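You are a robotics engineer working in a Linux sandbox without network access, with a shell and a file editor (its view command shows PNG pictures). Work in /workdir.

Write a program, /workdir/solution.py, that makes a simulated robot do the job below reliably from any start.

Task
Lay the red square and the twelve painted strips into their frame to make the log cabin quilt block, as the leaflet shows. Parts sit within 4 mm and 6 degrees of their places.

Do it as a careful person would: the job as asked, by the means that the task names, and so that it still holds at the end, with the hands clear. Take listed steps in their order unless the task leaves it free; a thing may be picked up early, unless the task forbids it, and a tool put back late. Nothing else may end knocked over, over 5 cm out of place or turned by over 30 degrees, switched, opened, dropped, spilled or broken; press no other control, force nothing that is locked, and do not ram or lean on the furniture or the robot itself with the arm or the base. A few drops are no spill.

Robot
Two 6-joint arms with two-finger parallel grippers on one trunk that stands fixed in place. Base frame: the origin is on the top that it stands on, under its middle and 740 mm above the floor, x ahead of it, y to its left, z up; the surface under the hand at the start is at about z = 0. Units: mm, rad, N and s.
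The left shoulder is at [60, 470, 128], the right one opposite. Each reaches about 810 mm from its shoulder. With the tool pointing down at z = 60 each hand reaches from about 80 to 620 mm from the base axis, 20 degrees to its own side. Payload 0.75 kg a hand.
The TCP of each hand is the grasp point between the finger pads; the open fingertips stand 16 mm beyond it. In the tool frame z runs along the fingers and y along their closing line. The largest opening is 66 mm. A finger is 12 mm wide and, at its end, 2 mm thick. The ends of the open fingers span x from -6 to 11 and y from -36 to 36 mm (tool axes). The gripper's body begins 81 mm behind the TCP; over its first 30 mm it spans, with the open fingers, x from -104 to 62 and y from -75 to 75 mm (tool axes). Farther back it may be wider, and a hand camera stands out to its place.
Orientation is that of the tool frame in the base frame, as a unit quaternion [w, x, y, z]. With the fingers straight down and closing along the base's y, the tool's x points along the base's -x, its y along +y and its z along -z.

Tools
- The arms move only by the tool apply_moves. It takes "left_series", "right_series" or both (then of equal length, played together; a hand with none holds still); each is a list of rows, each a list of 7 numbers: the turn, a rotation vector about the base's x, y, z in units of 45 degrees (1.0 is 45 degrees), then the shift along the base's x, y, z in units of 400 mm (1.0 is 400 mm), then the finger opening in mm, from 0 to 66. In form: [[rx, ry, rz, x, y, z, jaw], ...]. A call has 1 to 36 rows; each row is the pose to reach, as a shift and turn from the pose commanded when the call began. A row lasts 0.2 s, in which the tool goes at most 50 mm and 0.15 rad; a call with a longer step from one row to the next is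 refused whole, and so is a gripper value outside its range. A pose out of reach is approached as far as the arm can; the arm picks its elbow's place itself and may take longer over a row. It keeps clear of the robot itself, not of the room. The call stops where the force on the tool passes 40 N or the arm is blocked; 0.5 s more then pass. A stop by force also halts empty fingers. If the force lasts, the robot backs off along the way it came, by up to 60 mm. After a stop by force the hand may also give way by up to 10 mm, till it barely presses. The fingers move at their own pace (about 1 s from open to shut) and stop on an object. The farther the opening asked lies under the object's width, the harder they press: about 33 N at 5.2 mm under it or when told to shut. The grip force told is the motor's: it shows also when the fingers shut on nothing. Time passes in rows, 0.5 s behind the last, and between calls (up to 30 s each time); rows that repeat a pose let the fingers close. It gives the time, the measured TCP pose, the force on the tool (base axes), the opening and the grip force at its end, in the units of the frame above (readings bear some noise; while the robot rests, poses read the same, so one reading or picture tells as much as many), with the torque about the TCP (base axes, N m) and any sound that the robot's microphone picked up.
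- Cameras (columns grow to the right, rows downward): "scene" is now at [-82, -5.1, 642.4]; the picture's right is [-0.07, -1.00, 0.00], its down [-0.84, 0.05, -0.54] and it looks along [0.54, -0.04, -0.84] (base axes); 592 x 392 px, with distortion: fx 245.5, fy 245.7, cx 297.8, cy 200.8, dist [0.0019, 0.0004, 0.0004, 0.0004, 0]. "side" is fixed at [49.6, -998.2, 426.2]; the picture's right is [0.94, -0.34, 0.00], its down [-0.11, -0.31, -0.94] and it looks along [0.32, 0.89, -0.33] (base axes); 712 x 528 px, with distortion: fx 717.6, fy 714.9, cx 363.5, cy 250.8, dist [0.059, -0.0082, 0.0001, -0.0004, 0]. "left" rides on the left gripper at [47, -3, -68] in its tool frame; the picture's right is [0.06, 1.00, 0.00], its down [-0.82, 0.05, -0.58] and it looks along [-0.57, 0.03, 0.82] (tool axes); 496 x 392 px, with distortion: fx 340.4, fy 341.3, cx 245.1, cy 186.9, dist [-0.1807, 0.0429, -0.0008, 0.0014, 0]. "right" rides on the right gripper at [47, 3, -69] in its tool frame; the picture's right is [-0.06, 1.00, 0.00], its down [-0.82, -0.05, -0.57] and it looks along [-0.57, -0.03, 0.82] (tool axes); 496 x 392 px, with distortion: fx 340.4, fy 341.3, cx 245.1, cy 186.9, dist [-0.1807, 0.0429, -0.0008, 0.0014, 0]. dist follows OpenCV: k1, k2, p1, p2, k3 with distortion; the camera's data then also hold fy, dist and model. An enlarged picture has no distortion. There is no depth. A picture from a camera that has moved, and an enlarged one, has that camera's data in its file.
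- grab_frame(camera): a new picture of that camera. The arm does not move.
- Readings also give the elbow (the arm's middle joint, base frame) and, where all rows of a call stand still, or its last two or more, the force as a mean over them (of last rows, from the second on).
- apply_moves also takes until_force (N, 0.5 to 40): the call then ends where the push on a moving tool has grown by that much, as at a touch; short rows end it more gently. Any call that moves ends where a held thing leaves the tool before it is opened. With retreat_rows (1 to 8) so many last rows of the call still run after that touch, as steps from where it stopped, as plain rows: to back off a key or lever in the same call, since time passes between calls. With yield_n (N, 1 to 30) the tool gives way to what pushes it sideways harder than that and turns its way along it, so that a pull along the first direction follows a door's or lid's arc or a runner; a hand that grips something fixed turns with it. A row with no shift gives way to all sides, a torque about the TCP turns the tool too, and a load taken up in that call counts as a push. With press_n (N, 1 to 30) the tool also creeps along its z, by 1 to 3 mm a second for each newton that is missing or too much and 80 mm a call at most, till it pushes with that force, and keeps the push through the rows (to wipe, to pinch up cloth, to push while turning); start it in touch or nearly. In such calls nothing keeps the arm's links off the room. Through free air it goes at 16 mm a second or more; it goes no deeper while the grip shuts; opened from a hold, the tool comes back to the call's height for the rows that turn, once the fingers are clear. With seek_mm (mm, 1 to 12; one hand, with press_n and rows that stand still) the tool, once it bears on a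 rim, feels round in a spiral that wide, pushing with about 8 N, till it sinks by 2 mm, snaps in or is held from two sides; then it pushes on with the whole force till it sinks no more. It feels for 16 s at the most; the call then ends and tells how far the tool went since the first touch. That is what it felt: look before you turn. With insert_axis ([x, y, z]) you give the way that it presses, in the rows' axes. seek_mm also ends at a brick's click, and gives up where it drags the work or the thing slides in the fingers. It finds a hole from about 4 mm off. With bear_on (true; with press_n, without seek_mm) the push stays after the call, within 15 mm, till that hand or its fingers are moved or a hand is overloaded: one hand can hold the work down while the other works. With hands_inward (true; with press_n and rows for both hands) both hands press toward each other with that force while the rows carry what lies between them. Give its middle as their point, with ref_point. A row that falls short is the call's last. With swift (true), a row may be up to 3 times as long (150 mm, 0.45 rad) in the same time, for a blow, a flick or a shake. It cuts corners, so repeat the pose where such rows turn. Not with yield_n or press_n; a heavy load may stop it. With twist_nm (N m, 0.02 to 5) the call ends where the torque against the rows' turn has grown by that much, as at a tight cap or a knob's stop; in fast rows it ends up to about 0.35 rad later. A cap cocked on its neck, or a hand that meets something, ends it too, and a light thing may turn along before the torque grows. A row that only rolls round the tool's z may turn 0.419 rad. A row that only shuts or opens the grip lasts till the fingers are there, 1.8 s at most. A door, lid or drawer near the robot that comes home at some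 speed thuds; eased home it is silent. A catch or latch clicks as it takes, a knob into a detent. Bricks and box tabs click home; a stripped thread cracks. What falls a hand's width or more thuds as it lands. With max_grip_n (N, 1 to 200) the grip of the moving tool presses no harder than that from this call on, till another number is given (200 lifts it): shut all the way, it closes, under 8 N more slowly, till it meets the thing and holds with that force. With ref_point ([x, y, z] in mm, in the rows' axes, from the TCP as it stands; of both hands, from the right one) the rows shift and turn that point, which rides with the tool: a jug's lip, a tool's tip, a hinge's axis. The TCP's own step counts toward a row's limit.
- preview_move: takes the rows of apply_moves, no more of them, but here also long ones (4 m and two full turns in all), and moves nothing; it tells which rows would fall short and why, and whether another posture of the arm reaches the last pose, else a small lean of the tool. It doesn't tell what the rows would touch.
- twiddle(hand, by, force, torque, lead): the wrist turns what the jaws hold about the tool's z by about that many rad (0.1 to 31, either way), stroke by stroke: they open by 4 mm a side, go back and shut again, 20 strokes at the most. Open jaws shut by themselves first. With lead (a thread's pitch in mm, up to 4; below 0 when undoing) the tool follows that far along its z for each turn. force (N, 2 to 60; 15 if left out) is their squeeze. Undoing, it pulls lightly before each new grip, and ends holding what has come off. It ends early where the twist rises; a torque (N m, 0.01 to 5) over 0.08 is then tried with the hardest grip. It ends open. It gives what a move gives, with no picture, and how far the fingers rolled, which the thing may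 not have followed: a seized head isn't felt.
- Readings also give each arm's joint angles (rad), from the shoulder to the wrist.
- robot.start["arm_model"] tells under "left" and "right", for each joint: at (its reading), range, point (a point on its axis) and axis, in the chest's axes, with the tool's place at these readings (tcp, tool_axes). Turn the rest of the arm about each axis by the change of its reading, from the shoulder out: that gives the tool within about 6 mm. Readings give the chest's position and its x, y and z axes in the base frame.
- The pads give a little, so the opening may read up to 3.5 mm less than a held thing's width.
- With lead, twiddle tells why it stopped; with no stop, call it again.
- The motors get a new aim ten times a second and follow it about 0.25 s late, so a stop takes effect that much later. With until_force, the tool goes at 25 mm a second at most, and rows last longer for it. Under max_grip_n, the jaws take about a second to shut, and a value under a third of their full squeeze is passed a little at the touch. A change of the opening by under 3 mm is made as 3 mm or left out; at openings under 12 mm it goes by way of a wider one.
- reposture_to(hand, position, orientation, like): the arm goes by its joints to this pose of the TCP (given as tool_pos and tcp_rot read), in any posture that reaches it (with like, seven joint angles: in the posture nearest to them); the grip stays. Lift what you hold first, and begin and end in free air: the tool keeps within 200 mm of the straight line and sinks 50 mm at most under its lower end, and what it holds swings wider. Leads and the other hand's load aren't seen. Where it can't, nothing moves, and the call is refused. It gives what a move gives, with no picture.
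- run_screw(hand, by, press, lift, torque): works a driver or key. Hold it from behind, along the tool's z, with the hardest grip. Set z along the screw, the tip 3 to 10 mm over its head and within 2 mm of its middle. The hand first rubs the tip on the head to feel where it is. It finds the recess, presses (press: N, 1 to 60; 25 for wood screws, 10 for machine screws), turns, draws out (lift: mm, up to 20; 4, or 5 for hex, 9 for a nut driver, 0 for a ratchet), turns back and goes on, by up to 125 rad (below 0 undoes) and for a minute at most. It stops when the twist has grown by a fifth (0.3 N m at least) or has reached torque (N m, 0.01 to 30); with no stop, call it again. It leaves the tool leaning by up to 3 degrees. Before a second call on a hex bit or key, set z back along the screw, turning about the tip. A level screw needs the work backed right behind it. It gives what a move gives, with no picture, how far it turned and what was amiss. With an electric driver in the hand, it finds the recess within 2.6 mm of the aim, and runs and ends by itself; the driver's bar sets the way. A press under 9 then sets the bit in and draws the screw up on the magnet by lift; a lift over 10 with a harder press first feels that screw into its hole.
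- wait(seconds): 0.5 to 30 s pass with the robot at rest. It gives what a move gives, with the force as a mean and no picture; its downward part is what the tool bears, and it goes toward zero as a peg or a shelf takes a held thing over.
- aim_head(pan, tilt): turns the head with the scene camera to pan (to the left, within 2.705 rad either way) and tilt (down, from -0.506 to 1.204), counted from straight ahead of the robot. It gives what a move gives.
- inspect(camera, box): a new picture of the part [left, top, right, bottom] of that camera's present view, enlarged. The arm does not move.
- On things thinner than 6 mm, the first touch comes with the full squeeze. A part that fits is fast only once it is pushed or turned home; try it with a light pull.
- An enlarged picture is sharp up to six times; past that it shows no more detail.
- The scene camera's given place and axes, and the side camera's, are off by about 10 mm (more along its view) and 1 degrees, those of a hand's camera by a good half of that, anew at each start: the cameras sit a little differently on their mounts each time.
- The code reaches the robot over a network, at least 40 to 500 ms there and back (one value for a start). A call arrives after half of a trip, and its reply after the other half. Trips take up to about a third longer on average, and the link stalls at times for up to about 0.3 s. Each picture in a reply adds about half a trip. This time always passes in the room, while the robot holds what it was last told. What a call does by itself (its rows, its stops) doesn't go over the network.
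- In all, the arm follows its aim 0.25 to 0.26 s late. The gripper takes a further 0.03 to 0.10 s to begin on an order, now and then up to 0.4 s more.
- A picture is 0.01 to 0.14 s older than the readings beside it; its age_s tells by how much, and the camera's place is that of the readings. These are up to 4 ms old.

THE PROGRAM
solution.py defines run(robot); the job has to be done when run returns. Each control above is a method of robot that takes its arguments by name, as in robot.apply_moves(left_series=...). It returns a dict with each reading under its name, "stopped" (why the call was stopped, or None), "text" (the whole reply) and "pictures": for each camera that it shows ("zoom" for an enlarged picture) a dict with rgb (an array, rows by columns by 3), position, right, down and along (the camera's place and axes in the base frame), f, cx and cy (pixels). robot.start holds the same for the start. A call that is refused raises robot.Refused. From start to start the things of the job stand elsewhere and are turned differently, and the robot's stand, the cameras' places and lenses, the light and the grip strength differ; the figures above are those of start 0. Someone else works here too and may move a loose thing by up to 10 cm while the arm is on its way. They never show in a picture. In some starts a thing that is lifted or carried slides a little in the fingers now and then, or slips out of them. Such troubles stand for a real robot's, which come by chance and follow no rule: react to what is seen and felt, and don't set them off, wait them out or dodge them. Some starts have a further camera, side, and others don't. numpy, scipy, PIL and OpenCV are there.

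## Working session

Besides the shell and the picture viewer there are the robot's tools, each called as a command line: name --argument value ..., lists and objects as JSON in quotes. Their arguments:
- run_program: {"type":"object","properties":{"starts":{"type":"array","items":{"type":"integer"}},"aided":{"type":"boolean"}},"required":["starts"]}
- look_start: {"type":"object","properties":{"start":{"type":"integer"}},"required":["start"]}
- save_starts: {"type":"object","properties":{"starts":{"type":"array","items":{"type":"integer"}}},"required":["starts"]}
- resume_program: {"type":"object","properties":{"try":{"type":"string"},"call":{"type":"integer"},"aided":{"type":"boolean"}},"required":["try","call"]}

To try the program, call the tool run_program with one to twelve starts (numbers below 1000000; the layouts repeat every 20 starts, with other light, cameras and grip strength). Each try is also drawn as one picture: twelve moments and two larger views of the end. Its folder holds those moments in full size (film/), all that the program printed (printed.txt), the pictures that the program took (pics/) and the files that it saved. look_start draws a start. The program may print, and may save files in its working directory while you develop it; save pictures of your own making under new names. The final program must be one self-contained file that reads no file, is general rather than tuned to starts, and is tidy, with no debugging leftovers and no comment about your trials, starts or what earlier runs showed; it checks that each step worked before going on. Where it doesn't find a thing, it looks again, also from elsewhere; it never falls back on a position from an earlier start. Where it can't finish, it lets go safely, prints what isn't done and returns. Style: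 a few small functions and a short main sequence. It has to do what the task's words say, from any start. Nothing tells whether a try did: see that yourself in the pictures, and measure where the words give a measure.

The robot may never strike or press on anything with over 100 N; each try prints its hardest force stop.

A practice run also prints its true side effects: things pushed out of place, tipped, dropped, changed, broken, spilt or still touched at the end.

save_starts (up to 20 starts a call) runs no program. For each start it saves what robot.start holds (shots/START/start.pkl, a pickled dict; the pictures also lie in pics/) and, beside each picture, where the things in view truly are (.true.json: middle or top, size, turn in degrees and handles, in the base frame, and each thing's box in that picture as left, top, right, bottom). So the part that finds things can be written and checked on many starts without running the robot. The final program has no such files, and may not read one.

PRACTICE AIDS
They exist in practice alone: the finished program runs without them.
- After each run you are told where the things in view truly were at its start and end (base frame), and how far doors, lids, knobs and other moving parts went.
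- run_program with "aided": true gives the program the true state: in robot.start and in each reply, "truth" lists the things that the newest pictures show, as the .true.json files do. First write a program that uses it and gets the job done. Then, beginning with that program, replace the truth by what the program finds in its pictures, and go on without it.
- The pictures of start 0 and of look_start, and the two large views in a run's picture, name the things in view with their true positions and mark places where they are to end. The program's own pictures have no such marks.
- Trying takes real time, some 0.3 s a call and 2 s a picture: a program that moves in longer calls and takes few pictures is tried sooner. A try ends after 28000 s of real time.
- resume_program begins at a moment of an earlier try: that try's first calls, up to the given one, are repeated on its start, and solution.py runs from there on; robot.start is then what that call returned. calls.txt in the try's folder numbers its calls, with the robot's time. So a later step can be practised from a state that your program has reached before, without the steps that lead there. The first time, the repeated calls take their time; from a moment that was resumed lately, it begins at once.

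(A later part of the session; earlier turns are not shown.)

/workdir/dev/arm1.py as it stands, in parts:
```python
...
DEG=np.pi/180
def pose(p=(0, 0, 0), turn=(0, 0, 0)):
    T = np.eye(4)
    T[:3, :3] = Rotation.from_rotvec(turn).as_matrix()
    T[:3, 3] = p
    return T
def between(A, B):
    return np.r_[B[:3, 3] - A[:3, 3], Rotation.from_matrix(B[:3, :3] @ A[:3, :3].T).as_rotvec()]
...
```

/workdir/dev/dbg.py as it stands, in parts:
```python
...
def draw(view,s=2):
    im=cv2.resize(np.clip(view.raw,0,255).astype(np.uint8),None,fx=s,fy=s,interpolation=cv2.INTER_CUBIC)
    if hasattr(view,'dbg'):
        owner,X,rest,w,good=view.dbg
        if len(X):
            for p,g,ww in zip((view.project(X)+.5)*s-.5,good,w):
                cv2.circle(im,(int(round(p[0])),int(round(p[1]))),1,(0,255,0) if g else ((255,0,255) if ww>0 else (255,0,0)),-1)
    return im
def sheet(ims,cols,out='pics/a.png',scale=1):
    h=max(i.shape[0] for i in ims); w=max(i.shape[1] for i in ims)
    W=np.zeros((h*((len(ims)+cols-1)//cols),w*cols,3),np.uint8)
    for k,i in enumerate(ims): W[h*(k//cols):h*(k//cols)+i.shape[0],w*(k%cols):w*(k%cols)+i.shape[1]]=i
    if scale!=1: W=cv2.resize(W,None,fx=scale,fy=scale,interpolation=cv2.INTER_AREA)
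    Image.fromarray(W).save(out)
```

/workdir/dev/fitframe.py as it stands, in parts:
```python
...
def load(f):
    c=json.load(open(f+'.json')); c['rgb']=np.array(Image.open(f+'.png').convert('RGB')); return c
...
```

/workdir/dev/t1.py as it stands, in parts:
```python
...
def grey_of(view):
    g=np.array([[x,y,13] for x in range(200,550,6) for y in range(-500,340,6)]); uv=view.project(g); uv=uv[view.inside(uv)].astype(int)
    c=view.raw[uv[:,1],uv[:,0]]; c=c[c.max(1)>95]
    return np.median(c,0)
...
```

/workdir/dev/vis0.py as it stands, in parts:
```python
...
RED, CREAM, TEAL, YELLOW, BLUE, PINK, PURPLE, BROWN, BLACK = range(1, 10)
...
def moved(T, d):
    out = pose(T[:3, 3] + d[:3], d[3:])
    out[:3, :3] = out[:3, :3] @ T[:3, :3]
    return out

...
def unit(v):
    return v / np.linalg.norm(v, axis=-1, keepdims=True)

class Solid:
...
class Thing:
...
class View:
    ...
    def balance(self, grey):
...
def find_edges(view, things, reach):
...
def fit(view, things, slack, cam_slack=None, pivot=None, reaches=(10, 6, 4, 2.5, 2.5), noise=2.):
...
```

```bash
cd /workdir; cat > dev/t6.py <<'EOF'
import sys; sys.path.insert(0,'dev')
from t1 import *; from lib0 import Kin,J6,Rot
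from scipy.optimize import least_squares
def fingers(w,s):
    xn,xf,t0,kn,kf,ko,ki,dy=s; h=18
    c=np.array([(x,w/2+dy+y,0) for x in (-xf,xn) for y in (0,t0)]+[(x,w/2+dy+y,-h) for x in (-xf-kf*h,xn+kn*h) for y in (ki*h,t0+ko*h)])
    return [Thing('f%d'%k,BLACK,[Solid(c*(1,k,1),spacing=.7,shortest=3)],np.eye(4)) for k in (1,-1)]
TIP=pose((3.3,0,16))
data=[]
for s in range(20):
    S=pickle.load(open(f'shots/{s}/start.pkl','rb'))
    for h in ('left','right'):
        v=View(S['pictures'][h],[150]*3); v.balance(grey_of(v))
        T=pose(S[h+'_tool_pos'],Rot.from_quat(S[h+'_tcp_rot'],scalar_first=True).as_rotvec())@TIP
        v.T=np.linalg.inv(T)@v.T; data.append((s,h,v,S[h+'_width'],v.T.copy()))
shape=np.array([5.2,5.2,2,.175,.175,.55,.03,.7])
if __name__=='__main__':
  ims=[]
  for s,h,v,w,T0 in data:
    th=fingers(w,shape)
    q=fit(v,th,{},np.array([8,8,8,.005,.005,.005]),reaches=(40,25,12,6,3,2.5))
    o,X,rest,wt,good=v.dbg; d=between(T0,v.T)
    k=wt>0
    grp=[k&(X[:,2]>-.1), k&(X[:,2]<-.1)&(X[:,0]>0), k&(X[:,2]<-.1)&(X[:,0]<0)]
    print(s,h,T0[:3,3],d[:3],d[3:]/DEG,q,'rms %.2f'%rest[good].std(),np.array([np.median(rest[g&(o==i)]) for g in grp for i in (0,1)]),np.sqrt(np.diag(v.cov)[-6:-3]))
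    if s<3: ims.append(draw(v,3)[230:730])
  sheet(ims,2,scale=.5)
EOF
python dev/t6.py
```

```text
0 left [ 43.66  -1.58 -84.58] [5.13 0.24 2.1 ] [ 0.12 -0.09 -0.24] {'f1': (np.int64(69), np.int64(113)), 'f-1': (np.int64(71), np.int64(113))} rms 0.34 [ 0.07  0.04 -0.13  0.34 -0.13  0.07] [0.36 0.51 0.32]
0 right [ 44.13   3.04 -84.2 ] [ 0.79  6.33 -7.19] [-0.12 -0.04  0.13] {'f1': (np.int64(67), np.int64(113)), 'f-1': (np.int64(68), np.int64(113))} rms 0.27 [ 0.2  -0.21  0.03  0.02 -0.12  0.44] [0.4  0.54 0.36]
1 left [ 44.79  -3.67 -84.39] [-1.04  2.65 -1.46] [-0.07 -0.11  0.09] {'f1': (np.int64(66), np.int64(113)), 'f-1': (np.int64(72), np.int64(113))} rms 0.36 [-0.   -0.14  0.07  0.07  0.04  0.2 ] [0.37 0.52 0.33]
1 right [ 43.9    2.65 -84.19] [  0.16   0.94 -11.5 ] [ 0.11 -0.09 -0.18] {'f1': (np.int64(61), np.int64(113)), 'f-1': (np.int64(60), np.int64(113))} rms 0.29 [-0.21 -0.01 -0.1   0.11  0.12  0.01] [0.42 0.56 0.38]
2 left [ 43.62  -4.42 -84.23] [-1.95  1.13 -8.79] [-0.13 -0.05  0.24] {'f1': (np.int64(66), np.int64(113)), 'f-1': (np.int64(72), np.int64(113))} rms 0.28 [ 0.01 -0.21  0.11 -0.05  0.07  0.18] [0.41 0.54 0.33]
2 right [ 43.24   3.15 -84.12] [-3.31 -4.85 -0.81] [-0.02 -0.02  0.11] {'f1': (np.int64(63), np.int64(113)), 'f-1': (np.int64(49), np.int64(113))} rms 0.32 [-0.22 -0.23  0.15 -0.02  0.52  0.39] [0.36 0.51 0.36]
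3 left [ 43.93  -4.25 -84.23] [ 1.89  1.17 -7.44] [-0.1  -0.02  0.19] {'f1': (np.int64(60), np.int64(113)), 'f-1': (np.int64(69), np.int64(113))} rms 0.24 [-0.1  -0.12  0.11 -0.02  0.12  0.1 ] [0.4  0.54 0.35]
3 right [ 43.64   2.79 -84.  ] [  9.22   6.58 -14.04] [ 0.15 -0.05 -0.32] {'f1': (np.int64(63), np.int64(113)), 'f-1': (np.int64(70), np.int64(113))} rms 0.28 [ 0.04  0.11 -0.37  0.15 -0.04 -0.02] [0.44 0.58 0.4 ]
4 left [ 42.3   -2.84 -84.42] [ 7.81  2.72 -1.72] [-0.13 -0.05  0.16] {'f1': (np.int64(68), np.int64(113)), 'f-1': (np.int64(69), np.int64(113))} rms 0.22 [ 0.14 -0.11  0.02  0.01 -0.04  0.06] [0.37 0.53 0.34]
4 right [ 43.93   3.   -84.42] [ 3.16  5.9  -3.44] [ 0.01 -0.08 -0.11] {'f1': (np.int64(69), np.int64(113)), 'f-1': (np.int64(59), np.int64(113))} rms 0.33 [ 0.26  0.   -0.19  0.07 -0.21  0.12] [0.39 0.53 0.36]
5 left [ 44.35  -1.68 -84.37] [-1.81  4.99 -1.74] [ 0.05 -0.01 -0.19] {'f1': (np.int64(69), np.int64(113)), 'f-1': (np.int64(62), np.int64(113))} rms 0.28 [ 0.   -0.16 -0.1   0.18 -0.06  0.55] [0.37 0.51 0.31]
5 right [ 44.76   2.96 -83.7 ] [-5.07  0.15 -7.16] [ 0.07  0.   -0.14] {'f1': (np.int64(70), np.int64(113)), 'f-1': (np.int64(64), np.int64(113))} rms 0.39 [-0.24 -0.17  0.06  0.2   0.31  0.56] [0.39 0.53 0.33]
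6 left [ 44.61  -2.05 -84.58] [-2.08 -7.73 -9.22] [-0.09 -0.04  0.26] {'f1': (np.int64(61), np.int64(113)), 'f-1': (np.int64(72), np.int64(113))} rms 0.31 [-0.12 -0.02  0.26 -0.07  0.4  -0.05] [0.41 0.54 0.35]
6 right [ 44.13   2.68 -84.19] [-1.47  4.94 -0.4 ] [-0.01 -0.02  0.03] {'f1': (np.int64(69), np.int64(113)), 'f-1': (np.int64(59), np.int64(113))} rms 0.32 [-0.18 -0.82  0.09 -0.04  0.15 -0.  ] [0.37 0.5  0.4 ]
7 left [ 45.65  -2.99 -84.38] [  7.13  -3.81 -13.55] [-0.02 -0.07  0.09] {'f1': (np.int64(70), np.int64(113)), 'f-1': (np.int64(57), np.int64(113))} rms 0.23 [ 0.01  0.09  0.05 -0.11  0.06 -0.05] [0.44 0.58 0.42]
7 right [ 44.31   2.22 -84.27] [-0.11 -1.5  -1.45] [ 0.02 -0.05  0.09] {'f1': (np.int64(71), np.int64(113)), 'f-1': (np.int64(59), np.int64(113))} rms 0.40 [-0.22  0.52  0.12 -0.15  0.29 -0.58] [0.37 0.51 0.35]
8 left [ 45.06  -2.82 -84.19] [-1.12  2.15 -2.07] [-0.22 -0.07  0.39] {'f1': (np.int64(72), np.int64(113)), 'f-1': (np.int64(70), np.int64(113))} rms 0.36 [-0.05 -0.27  0.16 -0.07  0.14  0.33] [0.37 0.52 0.32]
8 right [ 44.14   2.35 -84.19] [-0.28 -0.8  -4.25] [-0.23 -0.06  0.46] {'f1': (np.int64(71), np.int64(113)), 'f-1': (np.int64(70), np.int64(113))} rms 0.32 [ 0.04 -0.15  0.23 -0.13  0.2   0.08] [0.38 0.53 0.32]
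9 left [ 45.45  -2.96 -84.29] [-8.74  1.16  4.92] [ 0.02 -0.04 -0.01] {'f1': (np.int64(61), np.int64(113)), 'f-1': (np.int64(41), np.int64(113))} rms 0.44 [-0.61 -0.53  0.11  0.07  0.71  0.59] [0.34 0.49 0.39]
9 right [ 44.03   2.39 -84.5 ] [-0.16  6.09 -0.01] [-0.11 -0.06  0.14] {'f1': (np.int64(71), np.int64(113)), 'f-1': (np.int64(49), np.int64(113))} rms 0.22 [ 0.23 -0.06  0.02 -0.01 -0.14  1.27] [0.37 0.51 0.34]
10 left [ 43.45  -1.37 -84.38] [ 2.8  -3.68 -5.63] [ 0.44 -0.02 -0.76] {'f1': (np.int64(71), np.int64(113)), 'f-1': (np.int64(65), np.int64(113))} rms 0.41 [-0.31  0.45 -0.3   0.58  0.16 -0.1 ] [0.39 0.54 0.36]
10 right [ 44.08   3.03 -84.2 ] [-9.3  -6.44  2.79] [-0.02 -0.02  0.06] {'f1': (np.int64(46), np.int64(113)), 'f-1': (np.int64(66), np.int64(113))} rms 0.39 [-0.24 -0.15  0.26  0.07  0.95  0.31] [0.35 0.48 0.29]
11 left [ 43.99  -1.23 -84.28] [  6.24  -8.06 -11.57] [ 0.14 -0.04 -0.14] {'f1': (np.int64(51), np.int64(113)), 'f-1': (np.int64(72), np.int64(113))} rms 0.28 [-0.09  0.43 -0.07  0.02  0.17 -0.15] [0.44 0.57 0.39]
11 right [ 44.23   2.58 -84.09] [-4.58 -3.68 -5.17] [-0.03 -0.08  0.13] {'f1': (np.int64(69), np.int64(113)), 'f-1': (np.int64(71), np.int64(113))} rms 0.34 [-0.13 -0.01  0.2  -0.05  0.4  -0.  ] [0.38 0.52 0.31]
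12 left [ 42.7   -2.96 -84.91] [ 2.33  2.33 -8.45] [-0.01 -0.04 -0.03] {'f1': (np.int64(70), np.int64(113)), 'f-1': (np.int64(72), np.int64(113))} rms 0.24 [ 0.02 -0.08 -0.    0.09 -0.    0.16] [0.4  0.55 0.34]
12 right [ 43.63   3.04 -84.31] [ 2.31 -3.87  2.36] [ 0.25 -0.05 -0.38] {'f1': (np.int64(72), np.int64(113)), 'f-1': (np.int64(55), np.int64(113))} rms 0.35 [-0.29  0.03 -0.06  0.18  0.44  0.16] [0.35 0.51 0.33]
13 left [ 43.11  -1.69 -84.28] [  3.33 -10.55  -4.38] [ 0.21 -0.04 -0.23] {'f1': (np.int64(67), np.int64(113)), 'f-1': (np.int64(71), np.int64(113))} rms 0.31 [-0.29  0.46  0.    0.06  0.45 -0.14] [0.39 0.53 0.37]
13 right [ 43.93   2.88 -84.3 ] [ 4.63 -0.58 -6.82] [-0.22 -0.08  0.41] {'f1': (np.int64(71), np.int64(113)), 'f-1': (np.int64(72), np.int64(113))} rms 0.29 [ 0.12 -0.09  0.23 -0.2  -0.03 -0.01] [0.4  0.55 0.35]
14 left [ 42.83  -4.3  -84.36] [ 1.17  0.82 -0.47] [ 0.15 -0.07 -0.27] {'f1': (np.int64(70), np.int64(113)), 'f-1': (np.int64(65), np.int64(113))} rms 0.33 [-0.19  0.03 -0.06  0.15  0.15 -0.04] [0.37 0.51 0.32]
14 right [ 43.24   2.54 -84.21] [-0.82 -0.77 -2.38] [ 0.01 -0.04  0.08] {'f1': (np.int64(71), np.int64(113)), 'f-1': (np.int64(57), np.int64(113))} rms 0.26 [-0.14 -0.02  0.14 -0.03  0.26  0.04] [0.37 0.52 0.31]
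15 left [ 42.65  -3.74 -84.54] [-3.04  3.47 -0.84] [ 0.02 -0.09 -0.07] {'f1': (np.int64(72), np.int64(113)), 'f-1': (np.int64(63), np.int64(113))} rms 0.34 [-0.11 -0.15  0.04  0.27  0.1   0.38] [0.36 0.51 0.3 ]
15 right [ 43.3    3.12 -84.24] [-3.21 -1.16  7.46] [-0.11 -0.09  0.2 ] {'f1': (np.int64(67), np.int64(113)), 'f-1': (np.int64(67), np.int64(113))} rms 0.37 [ 0.01 -0.15  0.2   0.04  0.24  0.35] [0.32 0.48 0.27]
16 left [ 44.67  -2.61 -84.39] [-6.02  3.35  3.57] [-0.08 -0.02  0.15] {'f1': (np.int64(71), np.int64(113)), 'f-1': (np.int64(61), np.int64(113))} rms 0.34 [-0.14 -0.3   0.08  0.04  0.3   0.6 ] [0.34 0.49 0.29]
16 right [ 43.74   2.63 -84.6 ] [-5.8   1.4   9.58] [ 0.01 -0.07  0.01] {'f1': (np.int64(71), np.int64(113)), 'f-1': (np.int64(51), np.int64(113))} rms 0.44 [-0.22 -0.96  0.07  0.01  0.42  0.37] [0.32 0.47 0.34]
17 left [ 43.28  -3.86 -84.41] [-4.65 -2.08  5.45] [ 0.03 -0.03 -0.04] {'f1': (np.int64(56), np.int64(113)), 'f-1': (np.int64(71), np.int64(113))} rms 0.30 [-0.25 -0.07  0.16  0.04  0.64  0.04] [0.33 0.48 0.28]
17 right [ 43.3    2.41 -84.3 ] [ 0.52 -1.58 -6.05] [-0.18 -0.04  0.37] {'f1': (np.int64(59), np.int64(113)), 'f-1': (np.int64(64), np.int64(113))} rms 0.32 [ 0.   -0.25  0.24 -0.09  0.17  0.23] [0.39 0.54 0.36]
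18 left [ 45.15  -2.15 -84.48] [-7.99  1.74  9.78] [ 0.   -0.05  0.02] {'f1': (np.int64(59), np.int64(113)), 'f-1': (np.int64(52), np.int64(113))} rms 0.35 [-0.18 -0.15  0.11  0.08  0.46  0.58] [0.32 0.47 0.27]
18 right [ 44.1    2.45 -84.29] [ 4.5  -0.19 -1.86] [ 0.07 -0.09 -0.12] {'f1': (np.int64(72), np.int64(113)), 'f-1': (np.int64(53), np.int64(113))} rms 0.36 [-0.04  0.15 -0.08  0.05 -0.04  0.08] [0.39 0.53 0.4 ]
19 left [ 42.44  -3.63 -84.44] [ 1.68 -0.31 -7.8 ] [ 0.12 -0.1  -0.24] {'f1': (np.int64(72), np.int64(113)), 'f-1': (np.int64(71), np.int64(113))} rms 0.36 [-0.09  0.07 -0.05  0.19  0.08 -0.  ] [0.4  0.54 0.34]
19 right [ 43.28   2.63 -84.52] [  3.27   5.   -10.52] [ 0.11 -0.06 -0.34] {'f1': (np.int64(72), np.int64(113)), 'f-1': (np.int64(52), np.int64(113))} rms 0.34 [ 0.16 -0.22 -0.23  0.37 -0.14  0.3 ] [0.42 0.55 0.43]
```

View /workdir/pics/a.png

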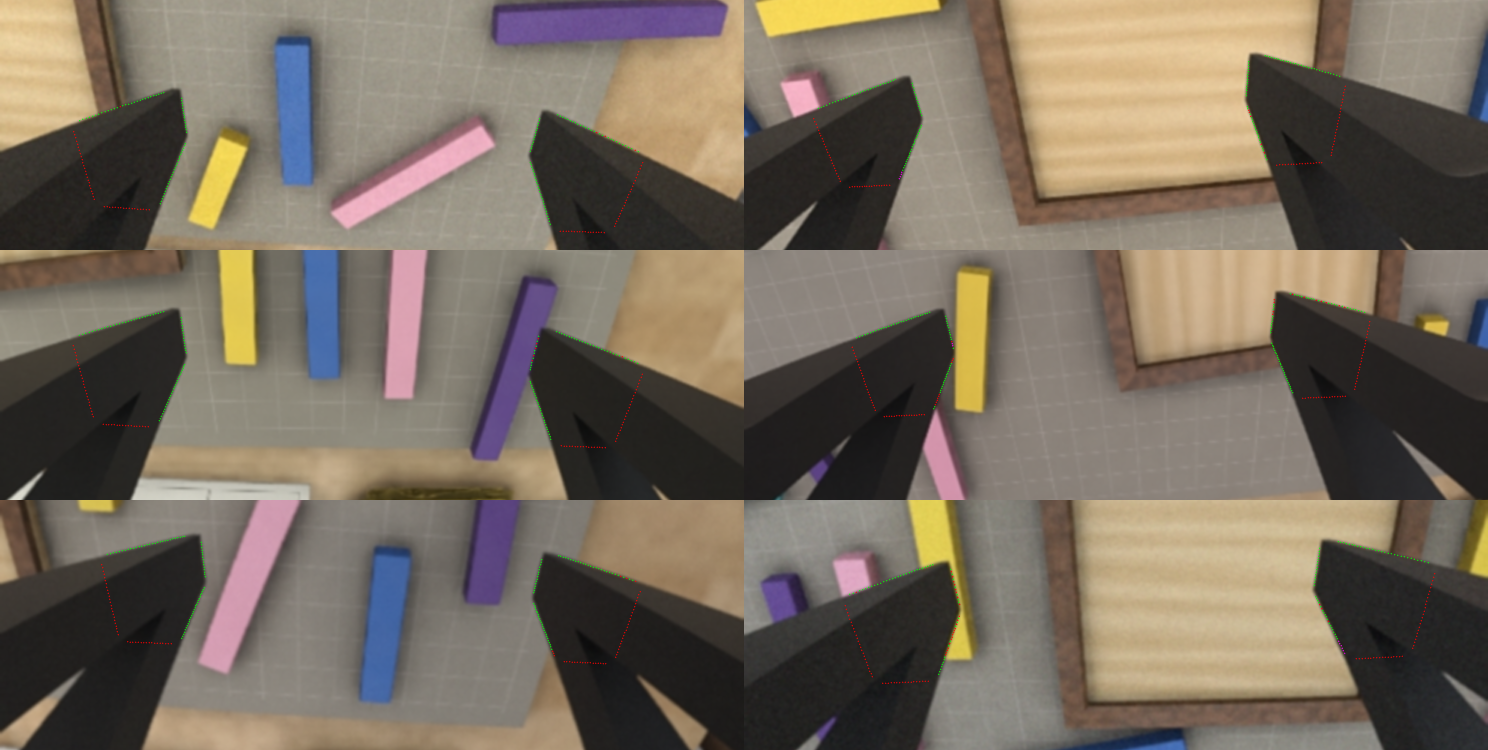

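```bash
cd /workdir; cat > dev/t7.py <<'EOF'
import sys; sys.path.insert(0,'dev')
from t6 import *
from scipy.sparse import lil_matrix
obs=[]
for s,h,v,w,T0 in data:
    th=fingers(w,shape)
    fit(v,th,{},np.array([8,8,8,.005,.005,.005]),reaches=(40,25,12,6,3,2.5))
    o,X,sl,off,wt=find_edges(v,th,3); k=(wt>.9)&(X[:,2]>-17.9); o,X,sl,off=o[k],X[k],sl[k],off[k]
    Y=X+sl*(off/(sl**2).sum(1))[:,None]
    rays=unit(Y-v.T[:3,3])@v.T[:3,:3]
    e=np.where(X[:,2]>-.1,0,np.where(X[:,0]>0,1,2)); obs.append((rays,e,1-2*o,w,T0,between(T0,v.T)))
def res(x):
    hx,t0,kn,kf,ko,ki=x[:6]; out=[]
    for i,(rays,e,sg,w,T0,_) in enumerate(obs):
        d=x[6+6*i:12+6*i]; T=moved(T0,d); g=w/2
        P=np.array([(0,g,0),(hx,g+t0,0),(-hx,g,0)])[e]; D=np.array([(1,0,0),(kn,ko,-1),(-kf,ki,-1)])[e]
        P[:,1]*=sg; D[:,1]*=sg
        n=unit(np.cross(P-T[:3,3],D)); out.append(((rays@T[:3,:3].T)*n).sum(1)*340/.4); out.append(d/[6,6,6,.008,.008,.008])
    return np.concatenate(out+[[(kn-kf)/.05]])
x0=np.r_[5.2,2,.175,.175,.55,.03,np.concatenate([o[5] for o in obs])]
s=least_squares(res,x0,loss='soft_l1',x_scale=np.r_[1,1,.1,.1,.1,.1,[1,1,1,.01,.01,.01]*40],max_nfev=12)
np.set_printoptions(precision=3)
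print(s.x[:6],np.std(s.fun)*.4); d=s.x[6:].reshape(-1,6); print(d.mean(0),d.std(0))
EOF
time python dev/t7.py
```

```text
[4.544 4.953 0.202 0.366 0.431 0.106] 0.22031714822472656
[-0.872  0.089 -1.248  0.     0.    -0.   ] [4.325 3.93  5.848 0.003 0.001 0.005]
real	0m8.337s
user	0m9.975s
sys	0m0.284s
```

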